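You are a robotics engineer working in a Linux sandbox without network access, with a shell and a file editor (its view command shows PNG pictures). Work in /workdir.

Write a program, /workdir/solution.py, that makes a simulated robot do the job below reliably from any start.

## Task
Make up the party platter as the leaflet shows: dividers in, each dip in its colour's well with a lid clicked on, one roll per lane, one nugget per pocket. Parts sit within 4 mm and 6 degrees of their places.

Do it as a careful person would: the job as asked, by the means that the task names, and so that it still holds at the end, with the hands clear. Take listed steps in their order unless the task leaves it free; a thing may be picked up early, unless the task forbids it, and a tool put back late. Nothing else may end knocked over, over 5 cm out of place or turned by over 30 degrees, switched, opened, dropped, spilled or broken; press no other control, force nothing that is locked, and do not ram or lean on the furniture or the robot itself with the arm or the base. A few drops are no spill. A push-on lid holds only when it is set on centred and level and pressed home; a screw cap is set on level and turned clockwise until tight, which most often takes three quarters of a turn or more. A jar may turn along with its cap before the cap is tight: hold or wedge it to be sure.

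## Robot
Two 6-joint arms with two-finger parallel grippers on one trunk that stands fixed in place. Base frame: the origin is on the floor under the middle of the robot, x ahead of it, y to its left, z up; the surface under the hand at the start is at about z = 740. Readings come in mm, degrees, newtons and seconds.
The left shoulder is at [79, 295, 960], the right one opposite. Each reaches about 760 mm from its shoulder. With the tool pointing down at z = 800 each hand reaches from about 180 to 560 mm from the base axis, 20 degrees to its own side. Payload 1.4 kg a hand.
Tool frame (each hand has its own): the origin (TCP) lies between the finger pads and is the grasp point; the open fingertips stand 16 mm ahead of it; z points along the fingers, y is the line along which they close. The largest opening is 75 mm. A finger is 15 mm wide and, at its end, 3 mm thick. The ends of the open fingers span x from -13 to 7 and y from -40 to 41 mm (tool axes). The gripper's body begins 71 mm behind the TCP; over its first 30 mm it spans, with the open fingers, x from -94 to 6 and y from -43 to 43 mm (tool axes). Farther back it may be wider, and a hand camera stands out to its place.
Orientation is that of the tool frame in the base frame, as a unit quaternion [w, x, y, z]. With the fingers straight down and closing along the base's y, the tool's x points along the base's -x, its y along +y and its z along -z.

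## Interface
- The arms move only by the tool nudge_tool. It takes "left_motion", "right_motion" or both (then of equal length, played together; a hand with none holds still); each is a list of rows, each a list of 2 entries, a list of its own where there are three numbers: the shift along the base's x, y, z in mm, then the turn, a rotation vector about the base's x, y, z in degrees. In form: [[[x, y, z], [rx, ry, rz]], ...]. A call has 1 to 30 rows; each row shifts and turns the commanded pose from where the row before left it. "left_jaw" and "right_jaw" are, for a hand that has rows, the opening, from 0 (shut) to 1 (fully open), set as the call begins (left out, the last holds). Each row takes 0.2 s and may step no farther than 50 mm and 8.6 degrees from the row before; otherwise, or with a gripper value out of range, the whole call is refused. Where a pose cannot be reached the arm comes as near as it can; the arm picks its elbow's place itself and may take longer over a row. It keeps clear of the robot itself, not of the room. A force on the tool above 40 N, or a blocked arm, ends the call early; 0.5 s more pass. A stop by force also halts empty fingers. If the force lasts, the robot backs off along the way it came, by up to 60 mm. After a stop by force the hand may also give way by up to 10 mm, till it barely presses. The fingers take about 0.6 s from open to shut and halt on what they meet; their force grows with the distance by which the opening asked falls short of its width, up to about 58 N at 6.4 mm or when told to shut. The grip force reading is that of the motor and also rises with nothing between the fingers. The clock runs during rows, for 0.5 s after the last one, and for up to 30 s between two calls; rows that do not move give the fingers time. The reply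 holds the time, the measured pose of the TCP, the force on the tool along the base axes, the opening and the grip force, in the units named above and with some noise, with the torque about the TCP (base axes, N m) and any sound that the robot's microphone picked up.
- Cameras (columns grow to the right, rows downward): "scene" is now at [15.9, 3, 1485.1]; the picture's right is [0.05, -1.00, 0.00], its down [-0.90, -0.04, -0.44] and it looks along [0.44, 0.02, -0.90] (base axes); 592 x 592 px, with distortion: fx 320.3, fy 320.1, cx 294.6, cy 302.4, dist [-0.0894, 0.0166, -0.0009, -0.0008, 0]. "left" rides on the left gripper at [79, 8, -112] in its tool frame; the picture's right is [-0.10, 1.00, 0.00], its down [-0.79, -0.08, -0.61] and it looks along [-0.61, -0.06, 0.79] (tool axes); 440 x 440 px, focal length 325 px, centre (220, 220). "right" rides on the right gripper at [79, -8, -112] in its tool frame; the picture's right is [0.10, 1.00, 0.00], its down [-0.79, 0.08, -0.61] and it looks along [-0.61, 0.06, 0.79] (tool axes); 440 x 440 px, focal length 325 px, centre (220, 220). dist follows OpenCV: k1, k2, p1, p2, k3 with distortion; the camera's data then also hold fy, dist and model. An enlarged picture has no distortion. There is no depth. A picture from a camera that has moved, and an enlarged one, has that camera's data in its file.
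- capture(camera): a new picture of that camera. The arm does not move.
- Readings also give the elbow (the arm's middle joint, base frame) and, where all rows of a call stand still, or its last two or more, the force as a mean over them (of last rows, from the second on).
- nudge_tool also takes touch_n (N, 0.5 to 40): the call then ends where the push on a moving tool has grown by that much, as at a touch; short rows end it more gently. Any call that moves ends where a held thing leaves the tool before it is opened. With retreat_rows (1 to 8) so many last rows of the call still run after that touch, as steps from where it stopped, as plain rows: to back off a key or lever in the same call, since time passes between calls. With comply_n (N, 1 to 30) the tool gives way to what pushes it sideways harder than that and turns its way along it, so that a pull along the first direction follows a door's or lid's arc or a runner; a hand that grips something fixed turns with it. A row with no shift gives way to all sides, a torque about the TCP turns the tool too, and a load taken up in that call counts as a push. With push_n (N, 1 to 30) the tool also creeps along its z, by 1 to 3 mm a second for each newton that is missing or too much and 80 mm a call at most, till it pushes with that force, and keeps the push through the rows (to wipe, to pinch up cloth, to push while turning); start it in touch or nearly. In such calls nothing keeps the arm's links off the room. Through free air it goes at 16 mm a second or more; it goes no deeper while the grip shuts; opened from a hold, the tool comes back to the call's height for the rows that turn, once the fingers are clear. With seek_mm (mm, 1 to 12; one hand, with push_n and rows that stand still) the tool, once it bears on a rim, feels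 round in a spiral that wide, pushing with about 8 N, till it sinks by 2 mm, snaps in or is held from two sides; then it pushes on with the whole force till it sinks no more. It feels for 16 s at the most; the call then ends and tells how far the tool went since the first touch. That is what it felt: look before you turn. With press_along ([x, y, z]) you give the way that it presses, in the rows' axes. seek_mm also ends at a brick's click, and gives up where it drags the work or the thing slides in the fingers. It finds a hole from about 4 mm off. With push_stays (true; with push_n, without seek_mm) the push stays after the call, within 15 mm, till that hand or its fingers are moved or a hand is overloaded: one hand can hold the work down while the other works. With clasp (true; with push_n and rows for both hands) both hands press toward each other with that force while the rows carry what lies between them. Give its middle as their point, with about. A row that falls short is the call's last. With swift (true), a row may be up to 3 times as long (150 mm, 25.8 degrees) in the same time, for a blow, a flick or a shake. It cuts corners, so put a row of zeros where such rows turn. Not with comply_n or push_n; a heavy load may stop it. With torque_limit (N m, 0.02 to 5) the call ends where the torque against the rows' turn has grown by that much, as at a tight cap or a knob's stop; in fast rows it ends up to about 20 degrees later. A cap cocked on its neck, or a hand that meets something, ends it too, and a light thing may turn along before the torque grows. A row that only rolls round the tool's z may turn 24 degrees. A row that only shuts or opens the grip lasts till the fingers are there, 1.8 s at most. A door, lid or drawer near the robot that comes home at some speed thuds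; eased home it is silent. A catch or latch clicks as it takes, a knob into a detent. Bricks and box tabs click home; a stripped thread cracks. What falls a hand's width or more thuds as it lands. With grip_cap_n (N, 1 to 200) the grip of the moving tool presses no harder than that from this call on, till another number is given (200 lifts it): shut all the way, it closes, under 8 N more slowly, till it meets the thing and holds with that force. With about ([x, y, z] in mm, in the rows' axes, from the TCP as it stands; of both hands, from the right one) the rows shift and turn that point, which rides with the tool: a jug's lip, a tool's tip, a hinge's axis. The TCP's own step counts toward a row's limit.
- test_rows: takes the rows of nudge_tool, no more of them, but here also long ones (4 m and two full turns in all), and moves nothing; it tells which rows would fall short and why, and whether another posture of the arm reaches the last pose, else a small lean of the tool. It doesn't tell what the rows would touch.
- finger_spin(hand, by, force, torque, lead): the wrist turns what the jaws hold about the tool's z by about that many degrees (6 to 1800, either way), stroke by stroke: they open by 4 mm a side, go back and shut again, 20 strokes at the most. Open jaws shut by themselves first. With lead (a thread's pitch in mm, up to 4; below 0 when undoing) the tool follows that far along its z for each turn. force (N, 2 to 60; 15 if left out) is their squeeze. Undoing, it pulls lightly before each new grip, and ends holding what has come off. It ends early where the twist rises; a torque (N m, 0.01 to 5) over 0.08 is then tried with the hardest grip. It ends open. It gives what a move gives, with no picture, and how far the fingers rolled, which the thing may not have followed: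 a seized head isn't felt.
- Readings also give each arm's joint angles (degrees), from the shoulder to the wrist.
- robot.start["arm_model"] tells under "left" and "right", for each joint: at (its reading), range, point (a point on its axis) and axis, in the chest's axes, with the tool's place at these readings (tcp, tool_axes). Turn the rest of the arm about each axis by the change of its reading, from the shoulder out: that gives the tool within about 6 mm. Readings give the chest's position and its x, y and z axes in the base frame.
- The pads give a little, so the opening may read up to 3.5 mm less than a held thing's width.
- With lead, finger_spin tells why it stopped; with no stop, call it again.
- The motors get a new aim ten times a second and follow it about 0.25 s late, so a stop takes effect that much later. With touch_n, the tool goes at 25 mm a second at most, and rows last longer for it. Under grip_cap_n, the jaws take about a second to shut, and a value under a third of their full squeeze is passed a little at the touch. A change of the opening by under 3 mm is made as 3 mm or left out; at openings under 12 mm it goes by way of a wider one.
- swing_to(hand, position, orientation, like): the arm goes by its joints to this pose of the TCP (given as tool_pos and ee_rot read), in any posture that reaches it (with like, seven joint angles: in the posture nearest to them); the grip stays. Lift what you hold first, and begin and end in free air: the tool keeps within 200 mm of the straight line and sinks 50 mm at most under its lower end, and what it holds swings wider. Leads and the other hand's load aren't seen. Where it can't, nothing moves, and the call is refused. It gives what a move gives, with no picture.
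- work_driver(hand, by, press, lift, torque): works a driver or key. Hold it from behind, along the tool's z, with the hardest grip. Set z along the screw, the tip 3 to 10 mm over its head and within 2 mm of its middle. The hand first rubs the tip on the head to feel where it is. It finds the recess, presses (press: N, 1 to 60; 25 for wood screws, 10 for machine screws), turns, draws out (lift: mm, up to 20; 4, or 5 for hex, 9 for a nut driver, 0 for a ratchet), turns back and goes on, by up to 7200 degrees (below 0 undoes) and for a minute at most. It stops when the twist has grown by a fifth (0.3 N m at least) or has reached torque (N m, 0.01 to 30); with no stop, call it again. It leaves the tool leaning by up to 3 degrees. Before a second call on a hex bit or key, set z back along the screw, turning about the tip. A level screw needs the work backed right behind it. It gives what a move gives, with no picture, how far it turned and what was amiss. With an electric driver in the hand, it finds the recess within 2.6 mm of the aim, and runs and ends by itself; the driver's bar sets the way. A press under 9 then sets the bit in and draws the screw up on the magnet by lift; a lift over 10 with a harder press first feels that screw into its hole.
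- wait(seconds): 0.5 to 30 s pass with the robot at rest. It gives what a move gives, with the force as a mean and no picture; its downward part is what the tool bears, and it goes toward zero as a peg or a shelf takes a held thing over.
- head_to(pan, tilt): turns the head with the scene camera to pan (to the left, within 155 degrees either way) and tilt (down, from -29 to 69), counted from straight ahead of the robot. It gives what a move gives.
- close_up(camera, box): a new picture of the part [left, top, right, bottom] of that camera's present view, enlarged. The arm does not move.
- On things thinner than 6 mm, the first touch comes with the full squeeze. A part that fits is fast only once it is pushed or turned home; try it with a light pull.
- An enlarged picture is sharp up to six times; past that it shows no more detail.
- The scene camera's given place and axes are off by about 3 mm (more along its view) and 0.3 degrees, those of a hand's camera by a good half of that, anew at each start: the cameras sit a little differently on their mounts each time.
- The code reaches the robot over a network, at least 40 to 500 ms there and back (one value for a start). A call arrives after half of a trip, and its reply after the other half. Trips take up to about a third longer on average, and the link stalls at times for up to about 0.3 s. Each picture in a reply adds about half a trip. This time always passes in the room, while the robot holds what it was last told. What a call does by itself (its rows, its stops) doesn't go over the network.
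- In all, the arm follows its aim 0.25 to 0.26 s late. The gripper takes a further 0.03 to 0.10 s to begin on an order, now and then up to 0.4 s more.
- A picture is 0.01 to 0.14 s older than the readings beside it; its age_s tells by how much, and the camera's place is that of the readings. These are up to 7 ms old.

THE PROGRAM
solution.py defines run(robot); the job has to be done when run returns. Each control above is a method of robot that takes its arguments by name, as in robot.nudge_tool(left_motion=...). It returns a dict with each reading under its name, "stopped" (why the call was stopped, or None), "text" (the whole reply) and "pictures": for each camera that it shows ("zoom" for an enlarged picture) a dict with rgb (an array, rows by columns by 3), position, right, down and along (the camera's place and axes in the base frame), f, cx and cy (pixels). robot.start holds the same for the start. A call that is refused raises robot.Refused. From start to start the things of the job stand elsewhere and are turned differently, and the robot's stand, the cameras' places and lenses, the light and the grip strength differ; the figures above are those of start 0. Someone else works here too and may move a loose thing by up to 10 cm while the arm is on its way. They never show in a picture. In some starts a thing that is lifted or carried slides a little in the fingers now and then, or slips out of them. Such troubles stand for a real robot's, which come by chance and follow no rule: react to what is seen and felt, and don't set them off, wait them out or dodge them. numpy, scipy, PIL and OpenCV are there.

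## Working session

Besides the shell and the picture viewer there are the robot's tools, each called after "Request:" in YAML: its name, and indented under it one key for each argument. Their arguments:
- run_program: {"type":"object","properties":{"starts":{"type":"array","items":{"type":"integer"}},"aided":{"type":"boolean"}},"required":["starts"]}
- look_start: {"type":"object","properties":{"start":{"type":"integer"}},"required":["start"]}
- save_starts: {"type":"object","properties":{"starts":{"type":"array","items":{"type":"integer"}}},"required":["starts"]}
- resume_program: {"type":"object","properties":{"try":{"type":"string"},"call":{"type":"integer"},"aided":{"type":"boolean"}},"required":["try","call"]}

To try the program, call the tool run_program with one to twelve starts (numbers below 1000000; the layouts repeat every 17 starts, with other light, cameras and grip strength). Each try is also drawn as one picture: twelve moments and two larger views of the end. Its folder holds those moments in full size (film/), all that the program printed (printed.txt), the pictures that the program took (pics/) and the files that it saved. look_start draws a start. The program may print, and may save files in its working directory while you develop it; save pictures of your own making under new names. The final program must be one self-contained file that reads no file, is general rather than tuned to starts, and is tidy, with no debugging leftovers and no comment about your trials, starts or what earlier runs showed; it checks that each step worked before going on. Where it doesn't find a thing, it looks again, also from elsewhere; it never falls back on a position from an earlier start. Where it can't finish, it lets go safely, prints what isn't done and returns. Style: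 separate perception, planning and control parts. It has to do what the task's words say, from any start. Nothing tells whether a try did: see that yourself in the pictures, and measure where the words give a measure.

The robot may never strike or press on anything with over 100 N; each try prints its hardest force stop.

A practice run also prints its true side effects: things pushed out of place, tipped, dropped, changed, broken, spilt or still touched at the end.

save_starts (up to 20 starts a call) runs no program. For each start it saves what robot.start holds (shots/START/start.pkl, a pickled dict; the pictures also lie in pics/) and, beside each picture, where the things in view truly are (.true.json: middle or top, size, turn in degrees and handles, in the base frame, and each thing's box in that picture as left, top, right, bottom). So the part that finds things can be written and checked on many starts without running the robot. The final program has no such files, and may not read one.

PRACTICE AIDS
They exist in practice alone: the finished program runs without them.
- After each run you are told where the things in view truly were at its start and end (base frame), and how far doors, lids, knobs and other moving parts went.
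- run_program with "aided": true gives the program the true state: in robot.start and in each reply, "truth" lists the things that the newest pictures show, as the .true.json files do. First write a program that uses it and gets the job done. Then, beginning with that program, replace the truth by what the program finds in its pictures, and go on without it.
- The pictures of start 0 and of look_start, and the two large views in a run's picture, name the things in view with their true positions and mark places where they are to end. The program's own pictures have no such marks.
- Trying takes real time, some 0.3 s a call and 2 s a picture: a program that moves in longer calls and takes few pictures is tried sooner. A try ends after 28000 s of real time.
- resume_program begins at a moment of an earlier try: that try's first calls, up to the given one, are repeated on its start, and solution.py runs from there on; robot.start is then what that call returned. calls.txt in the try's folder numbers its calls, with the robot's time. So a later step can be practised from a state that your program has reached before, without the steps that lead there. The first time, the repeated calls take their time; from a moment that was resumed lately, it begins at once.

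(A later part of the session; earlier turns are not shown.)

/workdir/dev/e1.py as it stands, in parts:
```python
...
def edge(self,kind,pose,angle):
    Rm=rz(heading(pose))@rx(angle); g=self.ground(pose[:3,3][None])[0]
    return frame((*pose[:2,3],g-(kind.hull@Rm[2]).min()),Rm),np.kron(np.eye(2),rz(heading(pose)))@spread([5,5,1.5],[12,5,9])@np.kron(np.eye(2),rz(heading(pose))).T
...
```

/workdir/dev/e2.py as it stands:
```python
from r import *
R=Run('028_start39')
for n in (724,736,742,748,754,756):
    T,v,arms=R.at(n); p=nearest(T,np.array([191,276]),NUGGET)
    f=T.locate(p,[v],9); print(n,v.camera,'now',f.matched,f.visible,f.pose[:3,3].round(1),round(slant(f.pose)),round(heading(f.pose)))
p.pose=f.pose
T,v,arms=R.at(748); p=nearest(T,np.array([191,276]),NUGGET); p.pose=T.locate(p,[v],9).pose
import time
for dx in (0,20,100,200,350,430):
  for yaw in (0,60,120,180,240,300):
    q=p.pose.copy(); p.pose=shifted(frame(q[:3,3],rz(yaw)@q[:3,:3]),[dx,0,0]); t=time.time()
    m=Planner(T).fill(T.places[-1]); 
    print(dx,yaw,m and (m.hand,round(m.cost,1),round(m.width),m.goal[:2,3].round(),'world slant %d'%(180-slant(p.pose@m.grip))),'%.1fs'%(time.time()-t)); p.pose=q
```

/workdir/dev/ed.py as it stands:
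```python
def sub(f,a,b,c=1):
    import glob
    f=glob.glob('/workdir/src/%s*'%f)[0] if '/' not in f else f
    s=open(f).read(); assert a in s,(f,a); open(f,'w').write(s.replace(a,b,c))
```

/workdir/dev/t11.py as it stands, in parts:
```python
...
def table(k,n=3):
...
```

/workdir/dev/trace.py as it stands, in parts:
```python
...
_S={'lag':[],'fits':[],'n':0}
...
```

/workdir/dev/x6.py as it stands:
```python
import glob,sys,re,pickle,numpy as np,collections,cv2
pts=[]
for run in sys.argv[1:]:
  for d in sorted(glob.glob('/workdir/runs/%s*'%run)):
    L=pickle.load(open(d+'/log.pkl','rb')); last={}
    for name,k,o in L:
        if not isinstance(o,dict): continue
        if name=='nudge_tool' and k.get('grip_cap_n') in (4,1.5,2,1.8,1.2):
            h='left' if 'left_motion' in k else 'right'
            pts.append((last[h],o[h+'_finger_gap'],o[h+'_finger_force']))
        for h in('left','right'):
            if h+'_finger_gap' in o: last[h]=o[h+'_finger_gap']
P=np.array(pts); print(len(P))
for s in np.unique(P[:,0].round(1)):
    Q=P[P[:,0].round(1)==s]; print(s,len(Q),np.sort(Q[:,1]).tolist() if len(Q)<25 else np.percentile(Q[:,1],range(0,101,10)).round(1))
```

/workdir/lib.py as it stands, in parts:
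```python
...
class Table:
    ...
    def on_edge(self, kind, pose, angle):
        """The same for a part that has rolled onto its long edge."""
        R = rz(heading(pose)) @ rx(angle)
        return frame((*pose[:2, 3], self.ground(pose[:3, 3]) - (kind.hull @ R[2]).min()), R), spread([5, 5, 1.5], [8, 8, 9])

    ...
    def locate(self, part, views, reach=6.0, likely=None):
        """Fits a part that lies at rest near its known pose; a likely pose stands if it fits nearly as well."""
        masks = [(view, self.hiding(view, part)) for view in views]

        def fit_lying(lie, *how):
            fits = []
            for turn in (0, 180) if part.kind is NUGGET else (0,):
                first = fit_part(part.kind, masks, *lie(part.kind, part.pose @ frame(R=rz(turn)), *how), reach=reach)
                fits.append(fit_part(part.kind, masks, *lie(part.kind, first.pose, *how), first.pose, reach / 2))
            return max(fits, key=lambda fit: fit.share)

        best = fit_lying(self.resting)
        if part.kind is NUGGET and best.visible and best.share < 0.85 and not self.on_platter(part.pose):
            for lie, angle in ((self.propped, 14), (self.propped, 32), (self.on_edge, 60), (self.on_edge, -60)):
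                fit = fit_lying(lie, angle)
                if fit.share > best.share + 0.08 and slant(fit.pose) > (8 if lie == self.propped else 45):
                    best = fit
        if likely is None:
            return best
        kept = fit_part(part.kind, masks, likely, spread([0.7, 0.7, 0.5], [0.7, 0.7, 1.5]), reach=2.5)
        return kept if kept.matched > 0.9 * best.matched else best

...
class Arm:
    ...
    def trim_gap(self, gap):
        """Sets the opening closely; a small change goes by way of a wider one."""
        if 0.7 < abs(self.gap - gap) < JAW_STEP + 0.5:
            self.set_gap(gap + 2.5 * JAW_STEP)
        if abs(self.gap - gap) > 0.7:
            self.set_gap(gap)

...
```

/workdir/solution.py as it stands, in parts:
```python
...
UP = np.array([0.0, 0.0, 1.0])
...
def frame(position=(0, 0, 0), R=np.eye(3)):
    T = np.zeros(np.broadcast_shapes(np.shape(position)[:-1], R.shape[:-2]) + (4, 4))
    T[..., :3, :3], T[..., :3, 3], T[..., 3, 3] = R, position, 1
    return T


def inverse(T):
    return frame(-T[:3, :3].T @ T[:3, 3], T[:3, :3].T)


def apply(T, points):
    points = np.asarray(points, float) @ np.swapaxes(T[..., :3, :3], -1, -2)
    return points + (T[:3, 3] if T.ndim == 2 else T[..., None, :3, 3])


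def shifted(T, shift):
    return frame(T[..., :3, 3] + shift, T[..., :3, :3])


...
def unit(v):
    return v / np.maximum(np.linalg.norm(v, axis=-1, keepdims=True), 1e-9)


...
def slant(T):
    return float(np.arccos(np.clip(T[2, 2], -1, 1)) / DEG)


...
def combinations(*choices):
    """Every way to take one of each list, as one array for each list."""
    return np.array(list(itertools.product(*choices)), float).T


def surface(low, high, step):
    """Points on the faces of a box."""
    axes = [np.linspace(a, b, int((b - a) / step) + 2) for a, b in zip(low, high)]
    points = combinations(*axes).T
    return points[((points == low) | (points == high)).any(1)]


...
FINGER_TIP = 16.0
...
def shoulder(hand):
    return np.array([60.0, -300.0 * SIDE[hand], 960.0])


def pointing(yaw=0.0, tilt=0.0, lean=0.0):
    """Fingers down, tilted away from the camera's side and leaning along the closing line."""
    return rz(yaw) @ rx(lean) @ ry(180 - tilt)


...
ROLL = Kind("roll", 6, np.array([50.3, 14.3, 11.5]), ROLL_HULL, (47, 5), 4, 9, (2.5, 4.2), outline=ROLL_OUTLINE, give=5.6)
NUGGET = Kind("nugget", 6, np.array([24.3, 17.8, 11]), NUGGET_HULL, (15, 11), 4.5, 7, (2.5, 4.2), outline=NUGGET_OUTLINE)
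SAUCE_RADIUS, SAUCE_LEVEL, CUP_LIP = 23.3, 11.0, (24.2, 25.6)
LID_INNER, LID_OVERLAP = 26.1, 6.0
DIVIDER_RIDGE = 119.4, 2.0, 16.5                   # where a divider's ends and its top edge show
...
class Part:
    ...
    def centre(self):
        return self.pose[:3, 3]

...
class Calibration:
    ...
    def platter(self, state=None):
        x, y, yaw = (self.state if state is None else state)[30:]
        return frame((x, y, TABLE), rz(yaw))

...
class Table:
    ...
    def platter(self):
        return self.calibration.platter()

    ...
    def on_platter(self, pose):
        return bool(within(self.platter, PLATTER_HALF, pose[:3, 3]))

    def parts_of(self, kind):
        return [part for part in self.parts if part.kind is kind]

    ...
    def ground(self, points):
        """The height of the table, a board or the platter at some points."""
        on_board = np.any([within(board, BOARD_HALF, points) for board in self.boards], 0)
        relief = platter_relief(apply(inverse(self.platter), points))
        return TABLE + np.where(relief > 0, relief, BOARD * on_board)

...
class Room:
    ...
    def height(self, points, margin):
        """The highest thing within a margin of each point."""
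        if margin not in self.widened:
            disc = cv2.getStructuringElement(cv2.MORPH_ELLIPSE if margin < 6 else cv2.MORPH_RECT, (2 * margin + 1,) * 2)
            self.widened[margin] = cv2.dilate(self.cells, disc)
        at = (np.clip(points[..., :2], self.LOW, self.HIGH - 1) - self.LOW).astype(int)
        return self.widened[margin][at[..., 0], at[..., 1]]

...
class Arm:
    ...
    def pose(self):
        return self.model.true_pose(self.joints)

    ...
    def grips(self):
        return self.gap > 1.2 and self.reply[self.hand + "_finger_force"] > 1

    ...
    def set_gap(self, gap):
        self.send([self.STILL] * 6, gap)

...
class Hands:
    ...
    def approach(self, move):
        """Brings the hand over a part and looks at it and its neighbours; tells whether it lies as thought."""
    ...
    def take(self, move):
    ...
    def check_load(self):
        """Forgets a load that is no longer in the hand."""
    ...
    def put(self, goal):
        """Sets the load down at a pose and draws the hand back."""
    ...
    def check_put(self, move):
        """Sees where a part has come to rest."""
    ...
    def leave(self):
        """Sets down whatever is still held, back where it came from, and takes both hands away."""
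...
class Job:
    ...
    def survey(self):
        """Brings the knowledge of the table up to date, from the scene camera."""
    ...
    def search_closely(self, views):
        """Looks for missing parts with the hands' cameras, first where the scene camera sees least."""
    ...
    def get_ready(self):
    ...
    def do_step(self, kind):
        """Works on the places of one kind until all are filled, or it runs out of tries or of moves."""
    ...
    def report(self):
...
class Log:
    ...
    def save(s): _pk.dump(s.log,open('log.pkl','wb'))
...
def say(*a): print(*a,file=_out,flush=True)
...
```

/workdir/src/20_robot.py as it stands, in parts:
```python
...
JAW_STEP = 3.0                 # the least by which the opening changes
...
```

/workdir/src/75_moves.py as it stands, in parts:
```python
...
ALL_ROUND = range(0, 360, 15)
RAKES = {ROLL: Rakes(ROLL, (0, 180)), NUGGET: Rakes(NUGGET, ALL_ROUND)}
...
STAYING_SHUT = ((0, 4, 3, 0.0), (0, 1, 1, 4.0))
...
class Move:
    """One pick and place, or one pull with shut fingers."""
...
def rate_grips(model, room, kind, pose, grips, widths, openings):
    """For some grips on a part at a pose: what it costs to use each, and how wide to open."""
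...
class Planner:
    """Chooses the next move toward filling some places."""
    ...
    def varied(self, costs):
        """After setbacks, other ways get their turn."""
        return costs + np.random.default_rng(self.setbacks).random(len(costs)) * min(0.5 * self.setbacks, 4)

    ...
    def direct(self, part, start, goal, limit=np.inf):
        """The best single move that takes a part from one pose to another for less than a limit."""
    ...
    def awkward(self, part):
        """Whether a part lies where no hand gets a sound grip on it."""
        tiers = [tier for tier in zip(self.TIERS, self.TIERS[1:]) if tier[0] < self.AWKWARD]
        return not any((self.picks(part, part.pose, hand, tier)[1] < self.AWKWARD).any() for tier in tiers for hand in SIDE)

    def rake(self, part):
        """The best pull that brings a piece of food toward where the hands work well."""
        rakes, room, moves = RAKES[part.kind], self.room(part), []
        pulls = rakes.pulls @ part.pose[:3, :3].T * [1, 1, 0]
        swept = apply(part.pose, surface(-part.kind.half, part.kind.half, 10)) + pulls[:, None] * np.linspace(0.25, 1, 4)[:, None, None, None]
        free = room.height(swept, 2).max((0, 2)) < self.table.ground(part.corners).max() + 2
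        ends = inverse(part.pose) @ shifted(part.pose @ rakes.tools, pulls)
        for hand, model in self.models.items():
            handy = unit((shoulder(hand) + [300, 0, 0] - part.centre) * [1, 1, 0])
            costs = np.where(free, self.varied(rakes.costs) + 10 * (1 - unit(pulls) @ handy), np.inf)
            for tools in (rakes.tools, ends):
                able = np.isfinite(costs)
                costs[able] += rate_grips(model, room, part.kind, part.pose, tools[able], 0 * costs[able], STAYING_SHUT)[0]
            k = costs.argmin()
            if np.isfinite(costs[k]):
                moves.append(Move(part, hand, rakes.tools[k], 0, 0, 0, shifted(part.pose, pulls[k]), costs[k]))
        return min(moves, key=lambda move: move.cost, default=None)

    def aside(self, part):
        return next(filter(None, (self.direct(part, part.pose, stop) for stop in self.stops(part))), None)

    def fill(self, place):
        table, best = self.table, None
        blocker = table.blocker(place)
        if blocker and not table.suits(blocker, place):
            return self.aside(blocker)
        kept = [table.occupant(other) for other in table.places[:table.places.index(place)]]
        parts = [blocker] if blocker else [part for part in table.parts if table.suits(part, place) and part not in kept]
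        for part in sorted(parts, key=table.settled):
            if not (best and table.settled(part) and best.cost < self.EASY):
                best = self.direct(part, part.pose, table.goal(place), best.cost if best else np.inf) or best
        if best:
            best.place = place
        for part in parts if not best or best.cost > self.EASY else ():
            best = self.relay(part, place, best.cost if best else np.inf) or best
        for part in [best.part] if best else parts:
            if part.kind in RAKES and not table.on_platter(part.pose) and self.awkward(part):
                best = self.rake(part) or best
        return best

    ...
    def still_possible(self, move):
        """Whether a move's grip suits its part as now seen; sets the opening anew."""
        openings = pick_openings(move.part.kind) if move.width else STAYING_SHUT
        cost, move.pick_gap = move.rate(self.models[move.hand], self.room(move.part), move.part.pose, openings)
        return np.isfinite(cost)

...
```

```bash
cd /workdir; cat > tmp/p.py <<'E'
import sys; sys.path[:0]=['dev']
from ed import *
sub('80','''a small change goes by way of a wider one."""''','''a small change goes by way of a narrower one."""''')
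sub('80','self.set_gap(gap + 2.5 * JAW_STEP)','self.set_gap(gap - 2.5 * JAW_STEP)')
s=open('src/75_moves.py').read()
a=s.index('    def rake(self, part):'); b=s.index('    def aside(self, part):')
s=s[:a]+'''    def pull(self, part, grips, pulls, own_costs):
        """The best of some pulls on a part with shut fingers; those toward where the hands work well come first."""
        room, half, moves = self.room(part), part.kind.half, []
        swept = apply(part.pose, surface(-half, half, 10)) + pulls[:, None] * np.linspace(0.25, 1, 4)[:, None, None, None]
        free = room.height(swept, 2).max((0, 2)) < self.table.ground(part.corners).max() + 2
        ends = inverse(part.pose) @ shifted(part.pose @ grips, pulls)
        for hand, model in self.models.items():
            handy = unit((shoulder(hand) + [300, 0, 0] - part.centre) * [1, 1, 0])
            costs = np.where(free, self.varied(own_costs) + 10 * (1 - unit(pulls) @ handy), np.inf)
            for tools in (grips, ends):
                able = np.isfinite(costs)
                costs[able] += rate_grips(model, room, part.kind, part.pose, tools[able], 0 * costs[able], STAYING_SHUT)[0]
            k = costs.argmin()
            if np.isfinite(costs[k]):
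                moves.append(Move(part, hand, grips[k], 0, 0, 0, shifted(part.pose, pulls[k]), costs[k]))
        return min(moves, key=lambda move: move.cost, default=None)

    def rake(self, part):
        """A pull that draws a piece of food along."""
        rakes = RAKES[part.kind]
        return self.pull(part, rakes.tools, rakes.pulls @ part.pose[:3, :3].T * [1, 1, 0], rakes.costs)

    def topple(self, part):
        """A pull that lays a nugget flat that stands on its edge."""
        way = unit(part.pose[:3, 2] * [-1, -1, 0])
        R = pointing(*combinations(ALL_ROUND, range(-30, 51, 10), (-20, 0, 20)))
        tools = frame(part.centre + 6 * UP - 22 * way - R[:, :, 2] * FINGER_TIP, R)
        costs = 20 * (1 + R[:, 2, 2]) + np.where(R[:, :, 2] @ way < -0.4, np.inf, 0)
        return self.pull(part, inverse(part.pose) @ tools, np.tile(26 * way, (len(R), 1)), costs)

'''+s[b:]
open('src/75_moves.py','w').write(s)
sub('75','''            if part.kind in RAKES and not table.on_platter(part.pose) and self.awkward(part):
''','''            if part.kind is NUGGET and slant(part.pose) > ON_EDGE:
                best = self.topple(part) or best
            elif part.kind in RAKES and not table.on_platter(part.pose) and self.awkward(part):
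''')
sub('60','(8 if lie == self.propped else 45)','(8 if lie == self.propped else ON_EDGE)')
sub('30','''LID_INNER, LID_OVERLAP''','''ON_EDGE = 45.0                                     # a nugget that slants more than this stands on its edge
LID_INNER, LID_OVERLAP''')
E
python3 tmp/p.py; ./build.sh; cd dev; python3 e2.py | tail -36
cat > x7.py <<'E'
def run(robot):
    robot=_S['log']=Log(robot)
    try:
        job=Job(robot); job.get_ready(); T=job.table; H=job.hands
        used=[]; rng=np.random.default_rng(int(abs(T.platter[0,3])*100))
        for k in range(3):
            P=Planner(T); best=None
            for p in T.parts_of(NUGGET):
                if p in used: continue
                for sgn in (1,-1):
                    goal,_=T.on_edge(NUGGET,p.pose,sgn*62)
                    m=P.direct(p,p.pose,goal,25)
                    if m and m.width>45: m.cost+=3*(sgn<0)*(k<2)+3*(sgn>0)*(k==2)
                    if m and m.width>45 and (not best or m.cost<best.cost): best=m
            if not best: break
            used.append(best.part)
            try:
                H.approach(best,.2); Planner(T).still_possible(best); H.take(best); H.put(best.goal); H.check_put(best)
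                say('STOOD',slant(best.part.pose))
            except Setback as e: say('setback',e); H.check_load(); H.leave()
        job.search_closely(job.survey())
        say('SLANTS',[(p.centre.round(),round(slant(p.pose))) for p in T.parts_of(NUGGET)])
        job.do_step(NUGGET); job.do_step(ROLL)
        H.leave(); job.report()
    except Exception: say(_tb.format_exc())
    finally:
        robot.save(); _pk.dump({'lag':_S['lag'],'views':_S.get('views'),'world':(T.boards,T.leaflet,T.clips,[p.hue for p in T.places])},open('dev.pkl','wb'))
E
cd ..; cat build.sh; cat dev/trace.py dev/x7.py > tmp/x7.py; ./build.sh tmp/x7.py; tail -5 solution.py
```

```text
0 0 ('left', np.float64(3.3), 0, array([ 217.0,  285.0]), 'world slant 27') 0.6s
0 60 ('left', np.float64(7.4), 0, array([ 199.0,  303.0]), 'world slant 9') 1.4s
0 120 ('left', np.float64(17.4), 0, array([ 174.0,  296.0]), 'world slant 19') 1.0s
0 180 ('right', np.float64(14.2), 0, array([ 167.0,  271.0]), 'world slant 35') 0.8s
0 240 ('left', np.float64(14.9), 0, array([ 186.0,  252.0]), 'world slant 19') 0.9s
0 300 ('left', np.float64(5.5), 0, array([ 211.0,  260.0]), 'world slant 19') 0.4s
20 0 ('left', np.float64(0.7), 0, array([ 237.0,  285.0]), 'world slant 9') 0.5s
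20 60 ('left', np.float64(6.4), 0, array([ 219.0,  303.0]), 'world slant 9') 1.8s
20 120 ('left', np.float64(16.2), 0, array([ 194.0,  296.0]), 'world slant 0') 1.2s
20 180 ('right', np.float64(12.7), 0, array([ 187.0,  271.0]), 'world slant 27') 0.9s
20 240 ('right', np.float64(5.0), 0, array([ 206.0,  252.0]), 'world slant 22') 1.0s
20 300 ('left', np.float64(4.5), 0, array([ 231.0,  260.0]), 'world slant 9') 0.5s
100 0 ('left', np.float64(0.0), 0, array([ 317.0,  285.0]), 'world slant 0') 0.8s
100 60 ('left', np.float64(4.6), 0, array([ 299.0,  303.0]), 'world slant 0') 1.8s
100 120 ('left', np.float64(14.6), 0, array([ 274.0,  296.0]), 'world slant 0') 1.3s
100 180 ('right', np.float64(13.1), 0, array([ 267.0,  271.0]), 'world slant 35') 0.9s
100 240 ('left', np.float64(15.4), 0, array([ 286.0,  252.0]), 'world slant 0') 0.8s
100 300 ('left', np.float64(5.4), 0, array([ 311.0,  260.0]), 'world slant 0') 1.0s
200 0 ('left', np.float64(16.4), 0, array([ 417.0,  285.0]), 'world slant 0') 1.4s
200 60 ('left', np.float64(6.5), 0, array([ 399.0,  303.0]), 'world slant 0') 1.4s
200 120 ('left', np.float64(0.1), 0, array([ 374.0,  296.0]), 'world slant 0') 0.8s
200 180 ('left', np.float64(3.6), 0, array([ 367.0,  271.0]), 'world slant 0') 0.9s
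200 240 ('left', np.float64(13.5), 0, array([ 386.0,  252.0]), 'world slant 0') 0.7s
200 300 ('right', np.float64(11.1), 0, array([ 411.0,  260.0]), 'world slant 43') 0.7s
350 0 ('left', np.float64(19.3), 0, array([ 567.0,  285.0]), 'world slant 0') 0.2s
350 60 ('left', np.float64(11.3), 0, array([ 549.0,  303.0]), 'world slant 0') 1.6s
350 120 None 0.4s
350 180 None 0.3s
350 240 ('left', np.float64(7.4), 35, array([ 350.0,  300.0]), 'world slant 57') 1.2s
350 300 ('left', np.float64(1.9), 36, array([264.0, -30.0]), 'world slant 57') 0.2s
430 0 ('left', np.float64(20.6), 0, array([ 647.0,  285.0]), 'world slant 19') 0.2s
430 60 ('left', np.float64(13.1), 0, array([ 629.0,  303.0]), 'world slant 22') 0.8s
430 120 ('left', np.float64(3.6), 0, array([ 604.0,  296.0]), 'world slant 19') 0.3s
430 180 None 0.3s
430 240 ('left', np.float64(9.6), 35, array([ 375.0,  275.0]), 'world slant 61') 1.3s
430 300 ('left', np.float64(1.9), 36, array([264.0, -30.0]), 'world slant 57') 0.2s
#!/bin/bash
# build.sh -> lib.py (all of src) ; build.sh dev/x.py -> solution.py = lib + dev/dbg.py + x ; build.sh final -> solution.py = lib
cd /workdir; cat src/*.py > lib.py
if [ "$1" = final ]; then cp lib.py solution.py; elif [ -n "$1" ]; then cat lib.py dev/dbg.py "$@" > solution.py; fi
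        job.do_step(NUGGET); job.do_step(ROLL)
        H.leave(); job.report()
    except Exception: say(_tb.format_exc())
    finally:
        robot.save(); _pk.dump({'lag':_S['lag'],'views':_S.get('views'),'world':(T.boards,T.leaflet,T.clips,[p.hue for p in T.places])},open('dev.pkl','wb'))
```

Request:
run_program:
  starts: [39,24,36,44,51,35]
  aided: true

```text
start 39: the program ran to its end; ended at 1267 s after 533 calls; force stops 0; side effects: none; picture: runs/033_start39/film.png
truly, at the start (base frame, mm): party platter middle [342.0, 49.0, 755.0], turned -89.0 degrees; platter divider middle [345.0, -343.0, 767.0], turned -90.0 degrees; platter divider middle [345.0, -389.0, 767.0], turned -90.0 degrees; golden spring roll middle [179.0, 472.0, 760.0], turned 108.0 degrees; golden spring roll middle [241.0, 430.0, 760.0], turned -88.0 degrees; golden spring roll middle [299.0, 428.0, 760.0], turned -85.0 degrees; golden spring roll middle [356.0, 438.0, 760.0], turned -89.0 degrees; golden spring roll middle [415.0, 435.0, 760.0], turned -84.0 degrees; golden spring roll middle [531.0, 482.0, 752.0], turned 119.0 degrees; golden nugget middle [192.0, 290.0, 759.0], turned -81.0 degrees; golden nugget middle [249.0, 301.0, 759.0], turned -92.0 degrees; golden nugget middle [307.0, 297.0, 759.0], turned 96.0 degrees; golden nugget middle [365.0, 309.0, 759.0], turned -83.0 degrees; golden nugget middle [472.0, 347.0, 759.0], turned -7.0 degrees; golden nugget middle [563.0, 336.0, 751.0], turned 159.0 degrees; chilli dip cup middle [335.0, -189.0, 764.0], turned -90.0 degrees
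truly, at the end (base frame, mm): party platter middle [342.0, 49.0, 755.0], turned -89.0 degrees; platter divider middle [345.0, -343.0, 767.0], turned -90.0 degrees; platter divider middle [345.0, -389.0, 767.0], turned -90.0 degrees; golden spring roll middle [243.0, 152.0, 758.0], turned -89.0 degrees; golden spring roll middle [321.0, 154.0, 758.0], turned -89.0 degrees; golden spring roll middle [398.0, 156.0, 758.0], turned -89.0 degrees; golden spring roll middle [359.0, 156.0, 758.0], turned -89.0 degrees; golden spring roll middle [438.0, 157.0, 758.0], turned -90.0 degrees; golden spring roll middle [281.0, 156.0, 758.0], turned 90.0 degrees; golden nugget middle [266.0, -33.0, 757.0], turned -1.0 degrees; golden nugget middle [343.0, -30.0, 757.0], turned -179.0 degrees; golden nugget middle [342.0, -86.0, 757.0], turned -177.0 degrees; golden nugget middle [267.0, -89.0, 757.0], turned -1.0 degrees; golden nugget middle [420.0, -87.0, 757.0], turned -2.0 degrees; golden nugget middle [420.0, -27.0, 757.0], turned 179.0 degrees; chilli dip cup middle [335.0, -189.0, 764.0], turned -90.0 degrees
Not done: divider 1
Not done: divider 2
Not done: dip 1
Not done: dip 2
Not done: dip 3
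Not done: lid 1
Not done: lid 2
Not done: lid 3

start 24: the program ran to its end; ended at 3311 s after 1358 calls; force stops 0; side effects: none; picture: runs/033_start24/film.png
truly, at the start (base frame, mm): party platter middle [463.0, -53.0, 755.0], turned -91.0 degrees; platter divider middle [445.0, -443.0, 767.0], turned -90.0 degrees; platter divider middle [445.0, -489.0, 767.0], turned -90.0 degrees; golden spring roll middle [293.0, 340.0, 760.0], turned -88.0 degrees; golden spring roll middle [351.0, 346.0, 760.0], turned -93.0 degrees; golden spring roll middle [409.0, 339.0, 760.0], turned -90.0 degrees; golden spring roll middle [467.0, 344.0, 760.0], turned -94.0 degrees; golden spring roll middle [539.0, 376.0, 760.0], turned 96.0 degrees; golden nugget middle [292.0, 209.0, 759.0], turned -86.0 degrees; golden nugget middle [350.0, 217.0, 759.0], turned -97.0 degrees; golden nugget middle [408.0, 208.0, 759.0], turned 91.0 degrees; golden nugget middle [468.0, 200.0, 759.0], turned 89.0 degrees; golden nugget middle [524.0, 207.0, 759.0], turned 85.0 degrees; golden nugget middle [598.0, 230.0, 759.0], turned 11.0 degrees; chilli dip cup middle [435.0, -289.0, 764.0], turned -90.0 degrees; plum dip cup middle [340.0, -289.0, 764.0], turned -90.0 degrees
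truly, at the end (base frame, mm): party platter middle [460.0, -51.0, 755.0], turned -91.0 degrees; platter divider middle [445.0, -443.0, 767.0], turned -90.0 degrees; platter divider middle [445.0, -489.0, 767.0], turned -90.0 degrees; golden spring roll middle [480.0, 56.0, 758.0], turned -90.0 degrees; golden spring roll middle [560.0, 54.0, 758.0], turned -91.0 degrees; golden spring roll middle [521.0, 53.0, 758.0], turned -91.0 degrees; golden spring roll middle [441.0, 54.0, 758.0], turned -90.0 degrees; golden spring roll middle [402.0, 55.0, 758.0], turned 88.0 degrees; golden spring roll middle [363.0, 55.0, 758.0], turned 89.0 degrees; golden nugget middle [537.0, -187.0, 757.0], turned -179.0 degrees; golden nugget middle [375.0, 206.0, 759.0], turned -108.0 degrees; golden nugget middle [409.0, 208.0, 765.0], turned 96.0 degrees; golden nugget middle [440.0, 196.0, 759.0], turned 82.0 degrees; golden nugget middle [460.0, -186.0, 757.0], turned -2.0 degrees; golden nugget middle [383.0, -187.0, 757.0], turned -2.0 degrees; chilli dip cup middle [435.0, -289.0, 764.0], turned -90.0 degrees
Not done: divider 1
Not done: divider 2
Not done: dip 1
Not done: dip 2
Not done: dip 3
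Not done: lid 1
Not done: lid 2
Not done: lid 3
Not done: nugget 4
Not done: nugget 5
Not done: nugget 6

start 36: the program ran to its end; ended at 1001 s after 436 calls; force stops 0; side effects: none; picture: runs/033_start36/film.png
truly, at the start (base frame, mm): party platter middle [350.0, 34.0, 755.0], turned -90.0 degrees; platter divider middle [345.0, -343.0, 767.0], turned -90.0 degrees; platter divider middle [345.0, -389.0, 767.0], turned -90.0 degrees; golden spring roll middle [200.0, 401.0, 760.0], turned -87.0 degrees; golden spring roll middle [258.0, 407.0, 760.0], turned -92.0 degrees; golden spring roll middle [316.0, 401.0, 760.0], turned -89.0 degrees; golden spring roll middle [374.0, 407.0, 760.0], turned -93.0 degrees; golden spring roll middle [434.0, 466.0, 760.0], turned -78.0 degrees; golden spring roll middle [494.0, 471.0, 760.0], turned -86.0 degrees; golden nugget middle [200.0, 270.0, 759.0], turned -85.0 degrees; golden nugget middle [258.0, 278.0, 759.0], turned -96.0 degrees; golden nugget middle [316.0, 270.0, 759.0], turned 92.0 degrees; golden nugget middle [374.0, 278.0, 759.0], turned -87.0 degrees; golden nugget middle [462.0, 269.0, 759.0], turned 19.0 degrees; golden nugget middle [628.0, 313.0, 751.0], turned 85.0 degrees; chilli dip cup middle [335.0, -189.0, 764.0], turned -90.0 degrees
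truly, at the end (base frame, mm): party platter middle [350.0, 34.0, 755.0], turned -90.0 degrees; platter divider middle [345.0, -343.0, 767.0], turned -90.0 degrees; platter divider middle [345.0, -389.0, 767.0], turned -90.0 degrees; golden spring roll middle [251.0, 139.0, 758.0], turned -90.0 degrees; golden spring roll middle [290.0, 139.0, 758.0], turned -91.0 degrees; golden spring roll middle [447.0, 140.0, 758.0], turned -91.0 degrees; golden spring roll middle [368.0, 141.0, 758.0], turned -91.0 degrees; golden spring roll middle [329.0, 139.0, 758.0], turned -90.0 degrees; golden spring roll middle [408.0, 140.0, 758.0], turned -90.0 degrees; golden nugget middle [272.0, -45.0, 757.0], turned -1.0 degrees; golden nugget middle [350.0, -102.0, 757.0], turned -179.0 degrees; golden nugget middle [429.0, -43.0, 757.0], turned 0.0 degrees; golden nugget middle [351.0, -44.0, 757.0], turned -177.0 degrees; golden nugget middle [430.0, -103.0, 757.0], turned -2.0 degrees; golden nugget middle [273.0, -103.0, 757.0], turned -1.0 degrees; chilli dip cup middle [335.0, -189.0, 764.0], turned -90.0 degrees
Not done: divider 1
Not done: divider 2
Not done: dip 1
Not done: dip 2
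Not done: dip 3
Not done: lid 1
Not done: lid 2
Not done: lid 3

start 44: the program ran to its end; ended at 1560 s after 710 calls; force stops 0; side effects: none; picture: runs/033_start44/film.png
truly, at the start (base frame, mm): party platter middle [450.0, 34.0, 755.0], turned -90.0 degrees; platter divider middle [433.0, -354.0, 767.0], turned -90.0 degrees; platter divider middle [433.0, -400.0, 767.0], turned -90.0 degrees; golden spring roll middle [300.0, 401.0, 760.0], turned -87.0 degrees; golden spring roll middle [358.0, 407.0, 760.0], turned -92.0 degrees; golden spring roll middle [416.0, 401.0, 760.0], turned -89.0 degrees; golden spring roll middle [474.0, 407.0, 760.0], turned -93.0 degrees; golden spring roll middle [532.0, 401.0, 760.0], turned -88.0 degrees; golden spring roll middle [618.0, 489.0, 758.0], turned -119.0 degrees; golden nugget middle [286.0, 274.0, 759.0], turned -74.0 degrees; golden nugget middle [358.0, 278.0, 759.0], turned -96.0 degrees; golden nugget middle [416.0, 270.0, 759.0], turned 92.0 degrees; golden nugget middle [474.0, 278.0, 759.0], turned -87.0 degrees; golden nugget middle [632.0, 368.0, 754.0], turned -92.0 degrees; golden nugget middle [630.0, 299.0, 756.0], turned 89.0 degrees; chilli dip cup middle [423.0, -200.0, 764.0], turned -90.0 degrees
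truly, at the end (base frame, mm): party platter middle [450.0, 34.0, 755.0], turned -90.0 degrees; platter divider middle [433.0, -354.0, 767.0], turned -90.0 degrees; platter divider middle [433.0, -400.0, 767.0], turned -90.0 degrees; golden spring roll middle [430.0, 139.0, 758.0], turned -90.0 degrees; golden spring roll middle [511.0, 140.0, 758.0], turned -90.0 degrees; golden spring roll middle [549.0, 140.0, 758.0], turned -91.0 degrees; golden spring roll middle [469.0, 139.0, 758.0], turned -90.0 degrees; golden spring roll middle [392.0, 140.0, 758.0], turned -90.0 degrees; golden spring roll middle [351.0, 140.0, 758.0], turned 89.0 degrees; golden nugget middle [529.0, -101.0, 757.0], turned -179.0 degrees; golden nugget middle [372.0, -101.0, 757.0], turned -180.0 degrees; golden nugget middle [530.0, -45.0, 757.0], turned 177.0 degrees; golden nugget middle [451.0, -101.0, 757.0], turned -2.0 degrees; golden nugget middle [373.0, -46.0, 757.0], turned -179.0 degrees; golden nugget middle [450.0, -45.0, 757.0], turned 3.0 degrees; chilli dip cup middle [423.0, -200.0, 764.0], turned -90.0 degrees
Not done: divider 1
Not done: divider 2
Not done: dip 1
Not done: dip 2
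Not done: dip 3
Not done: lid 1
Not done: lid 2
Not done: lid 3

start 51: the program ran to its end; ended at 1486 s after 596 calls; force stops 0; side effects: none; picture: runs/033_start51/film.png
truly, at the start (base frame, mm): party platter middle [350.0, -16.0, 755.0], turned -90.0 degrees; platter divider middle [345.0, -393.0, 767.0], turned -90.0 degrees; platter divider middle [345.0, -439.0, 767.0], turned -90.0 degrees; golden spring roll middle [178.0, 400.0, 760.0], turned 90.0 degrees; golden spring roll middle [239.0, 393.0, 760.0], turned 90.0 degrees; golden spring roll middle [316.0, 351.0, 760.0], turned -89.0 degrees; golden spring roll middle [374.0, 357.0, 760.0], turned -93.0 degrees; golden spring roll middle [432.0, 351.0, 760.0], turned -88.0 degrees; golden spring roll middle [490.0, 357.0, 760.0], turned -91.0 degrees; golden nugget middle [217.0, 282.0, 759.0], turned -3.0 degrees; golden nugget middle [254.0, 195.0, 759.0], turned -100.0 degrees; golden nugget middle [316.0, 220.0, 759.0], turned 92.0 degrees; golden nugget middle [374.0, 228.0, 759.0], turned -87.0 degrees; golden nugget middle [626.0, 237.0, 751.0], turned -133.0 degrees; golden nugget middle [490.0, 228.0, 759.0], turned -94.0 degrees; chilli dip cup middle [335.0, -239.0, 764.0], turned -90.0 degrees
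truly, at the end (base frame, mm): party platter middle [350.0, -16.0, 755.0], turned -90.0 degrees; platter divider middle [345.0, -393.0, 767.0], turned -90.0 degrees; platter divider middle [345.0, -439.0, 767.0], turned -90.0 degrees; golden spring roll middle [252.0, 88.0, 758.0], turned -91.0 degrees; golden spring roll middle [288.0, 90.0, 758.0], turned 89.0 degrees; golden spring roll middle [409.0, 90.0, 758.0], turned -90.0 degrees; golden spring roll middle [331.0, 90.0, 758.0], turned -90.0 degrees; golden spring roll middle [367.0, 90.0, 758.0], turned -91.0 degrees; golden spring roll middle [447.0, 90.0, 758.0], turned -90.0 degrees; golden nugget middle [272.0, -151.0, 757.0], turned -3.0 degrees; golden nugget middle [429.0, -152.0, 757.0], turned -180.0 degrees; golden nugget middle [272.0, -95.0, 757.0], turned -178.0 degrees; golden nugget middle [350.0, -94.0, 757.0], turned -1.0 degrees; golden nugget middle [429.0, -94.0, 757.0], turned -1.0 degrees; golden nugget middle [349.0, -152.0, 757.0], turned 180.0 degrees; chilli dip cup middle [335.0, -239.0, 764.0], turned -90.0 degrees
Not done: divider 1
Not done: divider 2
Not done: dip 1
Not done: dip 2
Not done: dip 3
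Not done: lid 1
Not done: lid 2
Not done: lid 3

start 35: the program ran to its end; ended at 1437 s after 643 calls; force stops 0; side effects: none; picture: runs/033_start35/film.png
truly, at the start (base frame, mm): party platter middle [409.0, -13.0, 755.0], turned -90.0 degrees; platter divider middle [445.0, -393.0, 767.0], turned -90.0 degrees; platter divider middle [445.0, -439.0, 767.0], turned -90.0 degrees; golden spring roll middle [294.0, 422.0, 760.0], turned 90.0 degrees; golden spring roll middle [342.0, 377.0, 760.0], turned -91.0 degrees; golden spring roll middle [400.0, 372.0, 760.0], turned -88.0 degrees; golden spring roll middle [458.0, 380.0, 760.0], turned -92.0 degrees; golden spring roll middle [516.0, 375.0, 760.0], turned -87.0 degrees; golden spring roll middle [595.0, 431.0, 760.0], turned 0.0 degrees; golden nugget middle [287.0, 238.0, 759.0], turned -84.0 degrees; golden nugget middle [401.0, 244.0, 759.0], turned -124.0 degrees; golden nugget middle [584.0, 375.0, 759.0], turned 2.0 degrees; golden nugget middle [461.0, 251.0, 759.0], turned -86.0 degrees; golden nugget middle [548.0, 245.0, 759.0], turned 143.0 degrees; golden nugget middle [753.0, 226.0, 751.0], turned 60.0 degrees; chilli dip cup middle [477.0, -246.0, 764.0], turned -152.0 degrees
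truly, at the end (base frame, mm): party platter middle [409.0, -13.0, 755.0], turned -90.0 degrees; platter divider middle [445.0, -393.0, 767.0], turned -90.0 degrees; platter divider middle [445.0, -439.0, 767.0], turned -90.0 degrees; golden spring roll middle [347.0, 93.0, 758.0], turned 89.0 degrees; golden spring roll middle [507.0, 94.0, 758.0], turned -90.0 degrees; golden spring roll middle [428.0, 92.0, 758.0], turned -91.0 degrees; golden spring roll middle [468.0, 92.0, 758.0], turned -90.0 degrees; golden spring roll middle [388.0, 93.0, 758.0], turned -90.0 degrees; golden spring roll middle [309.0, 94.0, 758.0], turned -90.0 degrees; golden nugget middle [488.0, -150.0, 757.0], turned 177.0 degrees; golden nugget middle [330.0, -151.0, 757.0], turned -180.0 degrees; golden nugget middle [408.0, -150.0, 757.0], turned 0.0 degrees; golden nugget middle [410.0, -91.0, 757.0], turned -1.0 degrees; golden nugget middle [488.0, -91.0, 757.0], turned -2.0 degrees; golden nugget middle [331.0, -90.0, 757.0], turned -178.0 degrees; chilli dip cup middle [477.0, -246.0, 764.0], turned -152.0 degrees
Not done: divider 1
Not done: divider 2
Not done: dip 1
Not done: dip 2
Not done: dip 3
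Not done: lid 1
Not done: lid 2
Not done: lid 3
```

```bash
cd /workdir; for s in 24 44; do echo == $s; grep -h "MOVE\|SETBACK\|STOOD\|SLANTS\|setback\|gone" runs/033_start$s/out.txt | grep -v " roll(" | cut -c1-170 | head -48; done; python3 dev/x6.py 033
```

```text
== 24
#33 t39 MOVE l nugget(408,206)->(408,206)* c11.2 y-90 t42 l0 a0 g48/63/57
STOOD 55.85710447104497
#59 t145 MOVE l nugget(351,215)->(351,215)* c15.7 y75 t46 l0 a0 g49/64/54
setback the fingers do not get down beside the nugget
#76 t200 MOVE l nugget(466,200)->(466,200)* c19.0 y-105 t52 l0 a0 g49/54/58
setback the left arm was stopped: stopped in row 6 (left hand): the held thing left the tool; the commanded pose is now the measured one
  gone #103 [('nugget', array([ 343.6,  217.3,  758.9]))]
SLANTS [(array([ 412.0,  207.0,  765.0]), 64), (array([ 293.0,  208.0,  759.0]), 0), (array([ 525.0,  206.0,  759.0]), 0), (array([ 599.0,  229.0,  759.0]), 0), (array([ 
#122 t323 MOVE r nugget(293,208)->(539,-191) c3.4 y180 t30 l0 a0 g35/50/44
#149 t382 MOVE r nugget(541,-193)->(537,-192) c3.9 y180 t10 l0 a0 g35/44/44
#172 t319 MOVE l nugget(525,206)->(325,225)* c6.3 y180 t0 l0 a0 g35/50/44
#175 t443 MOVE l nugget(522,204)->(325,225)* c6.3 y0 t0 l0 a0 g35/50/44
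#213 t437 MOVE r nugget(326,223)->(460,-190) c4.2 y0 t30 l0 a0 g35/50/44
#239 t582 MOVE r nugget(465,-188)->(460,-190) c1.7 y0 t0 l0 a0 g35/44/44
#263 t627 MOVE r nugget(463,-191)->(460,-189) c1.7 y0 t0 l0 a0 g35/44/44
#287 t529 MOVE l nugget(598,229)->(382,-187) c5.9 y0 t30 l-7 a0 g35/50/40
#313 t679 MOVE r nugget(384,-189)->(382,-187) c1.7 y0 t0 l0 a0 g35/44/44
#339 t785 MOVE r nugget(384,-186)->(382,-187) c1.7 y0 t0 l0 a0 g35/44/44
#363 t827 MOVE r nugget(384,-185)->(381,-187) c1.7 y0 t0 l0 a0 g35/44/44
#387 t869 MOVE r nugget(205,-391)->(539,-133) c9.8 y-90 t-10 l0 a0 g48/63/57
#389 SETBACK the nugget is not where it was (14, 50)
  gone #393 [('dip', array([ 341.9, -289.0,  764.0])), ('nugget', array([ 205.2, -320.0,  757.0]))]
#412 t935 MOVE r nugget(202,-452)->(375,-300)* c5.2 y180 t-10 l0 a0 g35/50/44
#415 SETBACK the nugget is not where it was (20, 66)
#438 t1005 MOVE r nugget(202,-452)->(375,-300)* c5.6 y180 t-10 l0 a0 g35/50/44
#441 SETBACK the nugget is not where it was (20, 66)
#464 t1076 MOVE r nugget(203,-452)->(375,-300)* c5.7 y180 t-20 l0 a0 g35/50/44
#467 SETBACK the nugget is not where it was (29, 66)
#490 t1146 MOVE r nugget(202,-452)->(375,-300)* c6.2 y180 t0 l0 a0 g35/50/44
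#493 SETBACK the nugget is not where it was (23, 65)
#516 t1217 MOVE r nugget(202,-452)->(375,-300)* c5.4 y180 t0 l0 a0 g35/50/44
#518 SETBACK the nugget is not where it was (23, 65)
#541 t1286 MOVE r nugget(203,-389)->(538,-133) c11.3 y-60 t-20 l0 a0 g50/65/55
#543 t1294 MOVE r nugget(207,-387)->(181,-386)* c18.8 y-90 t66 l-2 a0 g0/0/0
#545 SETBACK the nugget is not where it was (29, 65)
  gone #549 [('nugget', array([ 200.8,  242.7,  756.0]))]
#568 t1359 MOVE r nugget(204,-389)->(228,-364)* c5.3 y-135 t-15 l-51 a0 g0/0/0
#570 SETBACK the nugget is not where it was (13, 72)
  gone #574 [('nugget', array([ 200.9,  243.1,  756.0]))]
#593 t1428 MOVE r nugget(203,-452)->(375,-300)* c6.3 y180 t-10 l0 a0 g35/50/44
#596 SETBACK the nugget is not where it was (20, 66)
#619 t1499 MOVE r nugget(203,-389)->(238,-380)* c4.3 y-165 t15 l-51 a0 g0/0/0
#621 SETBACK the nugget is not where it was (12, 71)
  gone #625 [('nugget', array([ 199.7,  242.0,  756.0]))]
#644 t1567 MOVE r nugget(202,-452)->(375,-300)* c6.6 y180 t-30 l0 a0 g35/50/44
#646 SETBACK the nugget is not where it was (22, 66)
#669 t1636 MOVE r nugget(204,-389)->(538,-133) c11.1 y-60 t-30 l0 a0 g50/65/59
#671 SETBACK the nugget is not where it was (26, 66)
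== 44
#33 t42 MOVE l nugget(412,269)->(412,269)* c11.5 y-90 t42 l0 a0 g48/63/57
STOOD 54.83250121410374
#61 t150 MOVE l nugget(472,277)->(472,277)* c11.9 y120 t-10 l0 a0 g50/65/55
STOOD 0.25378946242573164
#88 t212 MOVE l nugget(354,277)->(354,277)* c11.6 y90 t42 l0 a0 g48/63/57
STOOD 52.06872756077752
SLANTS [(array([ 337.0,  279.0,  759.0]), 0), (array([ 411.0,  270.0,  764.0]), 57), (array([ 490.0,  281.0,  759.0]), 0), (array([ 283.0,  273.0,  759.0]), 0), (array([ 
#118 t75 MOVE r nugget(283,272)->(527,-101) c6.6 y180 t46 l0 a0 g35/44/44
#144 t275 MOVE l nugget(490,281)->(448,-102) c4.6 y0 t36 l0 a0 g35/50/44
#171 t348 MOVE r nugget(449,-102)->(448,-102) c1.7 y0 t0 l0 a0 g35/44/44
#197 t410 MOVE l nugget(337,279)->(371,-101) c2.5 y180 t20 l0 a0 g35/50/44
#225 t525 MOVE l nugget(411,269)->(385,265)* c2.4 y79 t62 l9 a0 g0/0/0
#227 t533 MOVE l nugget(412,270)->(386,270)* c1.4 y-94 t56 l2 a0 g0/0/0
#243 t466 MOVE r nugget(528,-104)->(526,-101) c4.4 y180 t20 l0 a0 g35/44/44
#267 t615 MOVE r nugget(529,-99)->(527,-101) c3.6 y180 t20 l0 a0 g35/50/44
#290 t660 MOVE r nugget(530,-101)->(527,-101) c4.3 y180 t20 l0 a0 g35/44/44
#313 t565 MOVE l nugget(393,267)->(527,-43) c5.0 y180 t36 l0 a0 g35/50/44
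#340 t770 MOVE l nugget(626,299)->(594,291)* c4.7 y-165 t0 l56 a0 g0/0/0
#342 t778 MOVE l nugget(632,369)->(449,-44) c15.4 y90 t52 l0 a0 g48/63/57
#344 t785 MOVE l nugget(628,366)->(594,361)* c4.4 y15 t0 l-56 a0 g0/0/0
#346 t793 MOVE l nugget(632,366)->(449,-44) c17.8 y90 t52 l0 a0 g48/57/57
#348 t801 MOVE l nugget(628,364)->(595,358)* c5.4 y15 t0 l-56 a0 g0/0/0
#350 t809 MOVE l nugget(629,300)->(449,-44) c17.9 y-75 t52 l-7 a0 g48/57/53
#376 t715 MOVE r nugget(525,-97)->(527,-102) c3.7 y0 t20 l0 a0 g35/50/44
#381 t883 MOVE r nugget(450,-104)->(449,-101) c3.2 y180 t0 l0 a0 g35/41/44
#383 t887 MOVE r nugget(450,-42)->(449,-43) c3.9 y0 t10 l0 a0 g35/44/44
#406 t876 MOVE l nugget(628,362)->(596,353)* c4.4 y15 t0 l-56 a0 g0/0/0
#410 t946 MOVE l nugget(631,365)->(371,-44) c19.9 y90 t52 l0 a0 g48/63/57
#412 t954 MOVE l nugget(629,365)->(371,-44) c15.0 y-60 t52 l0 a0 g50/65/55
#443 t940 MOVE r nugget(369,-96)->(371,-102) c1.7 y0 t0 l0 a0 g35/44/44
#447 t1031 MOVE r nugget(371,-45)->(370,-43) c1.7 y180 t0 l0 a0 g35/44/44
0Traceback (most recent call last):
  File "/workdir/dev/x6.py", line 14, in <module>
    for s in np.unique(P[:,0].round(1)):
                       ~^^^^^
IndexError: too many indices for array: array is 1-dimensional, but 2 were indexed
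```

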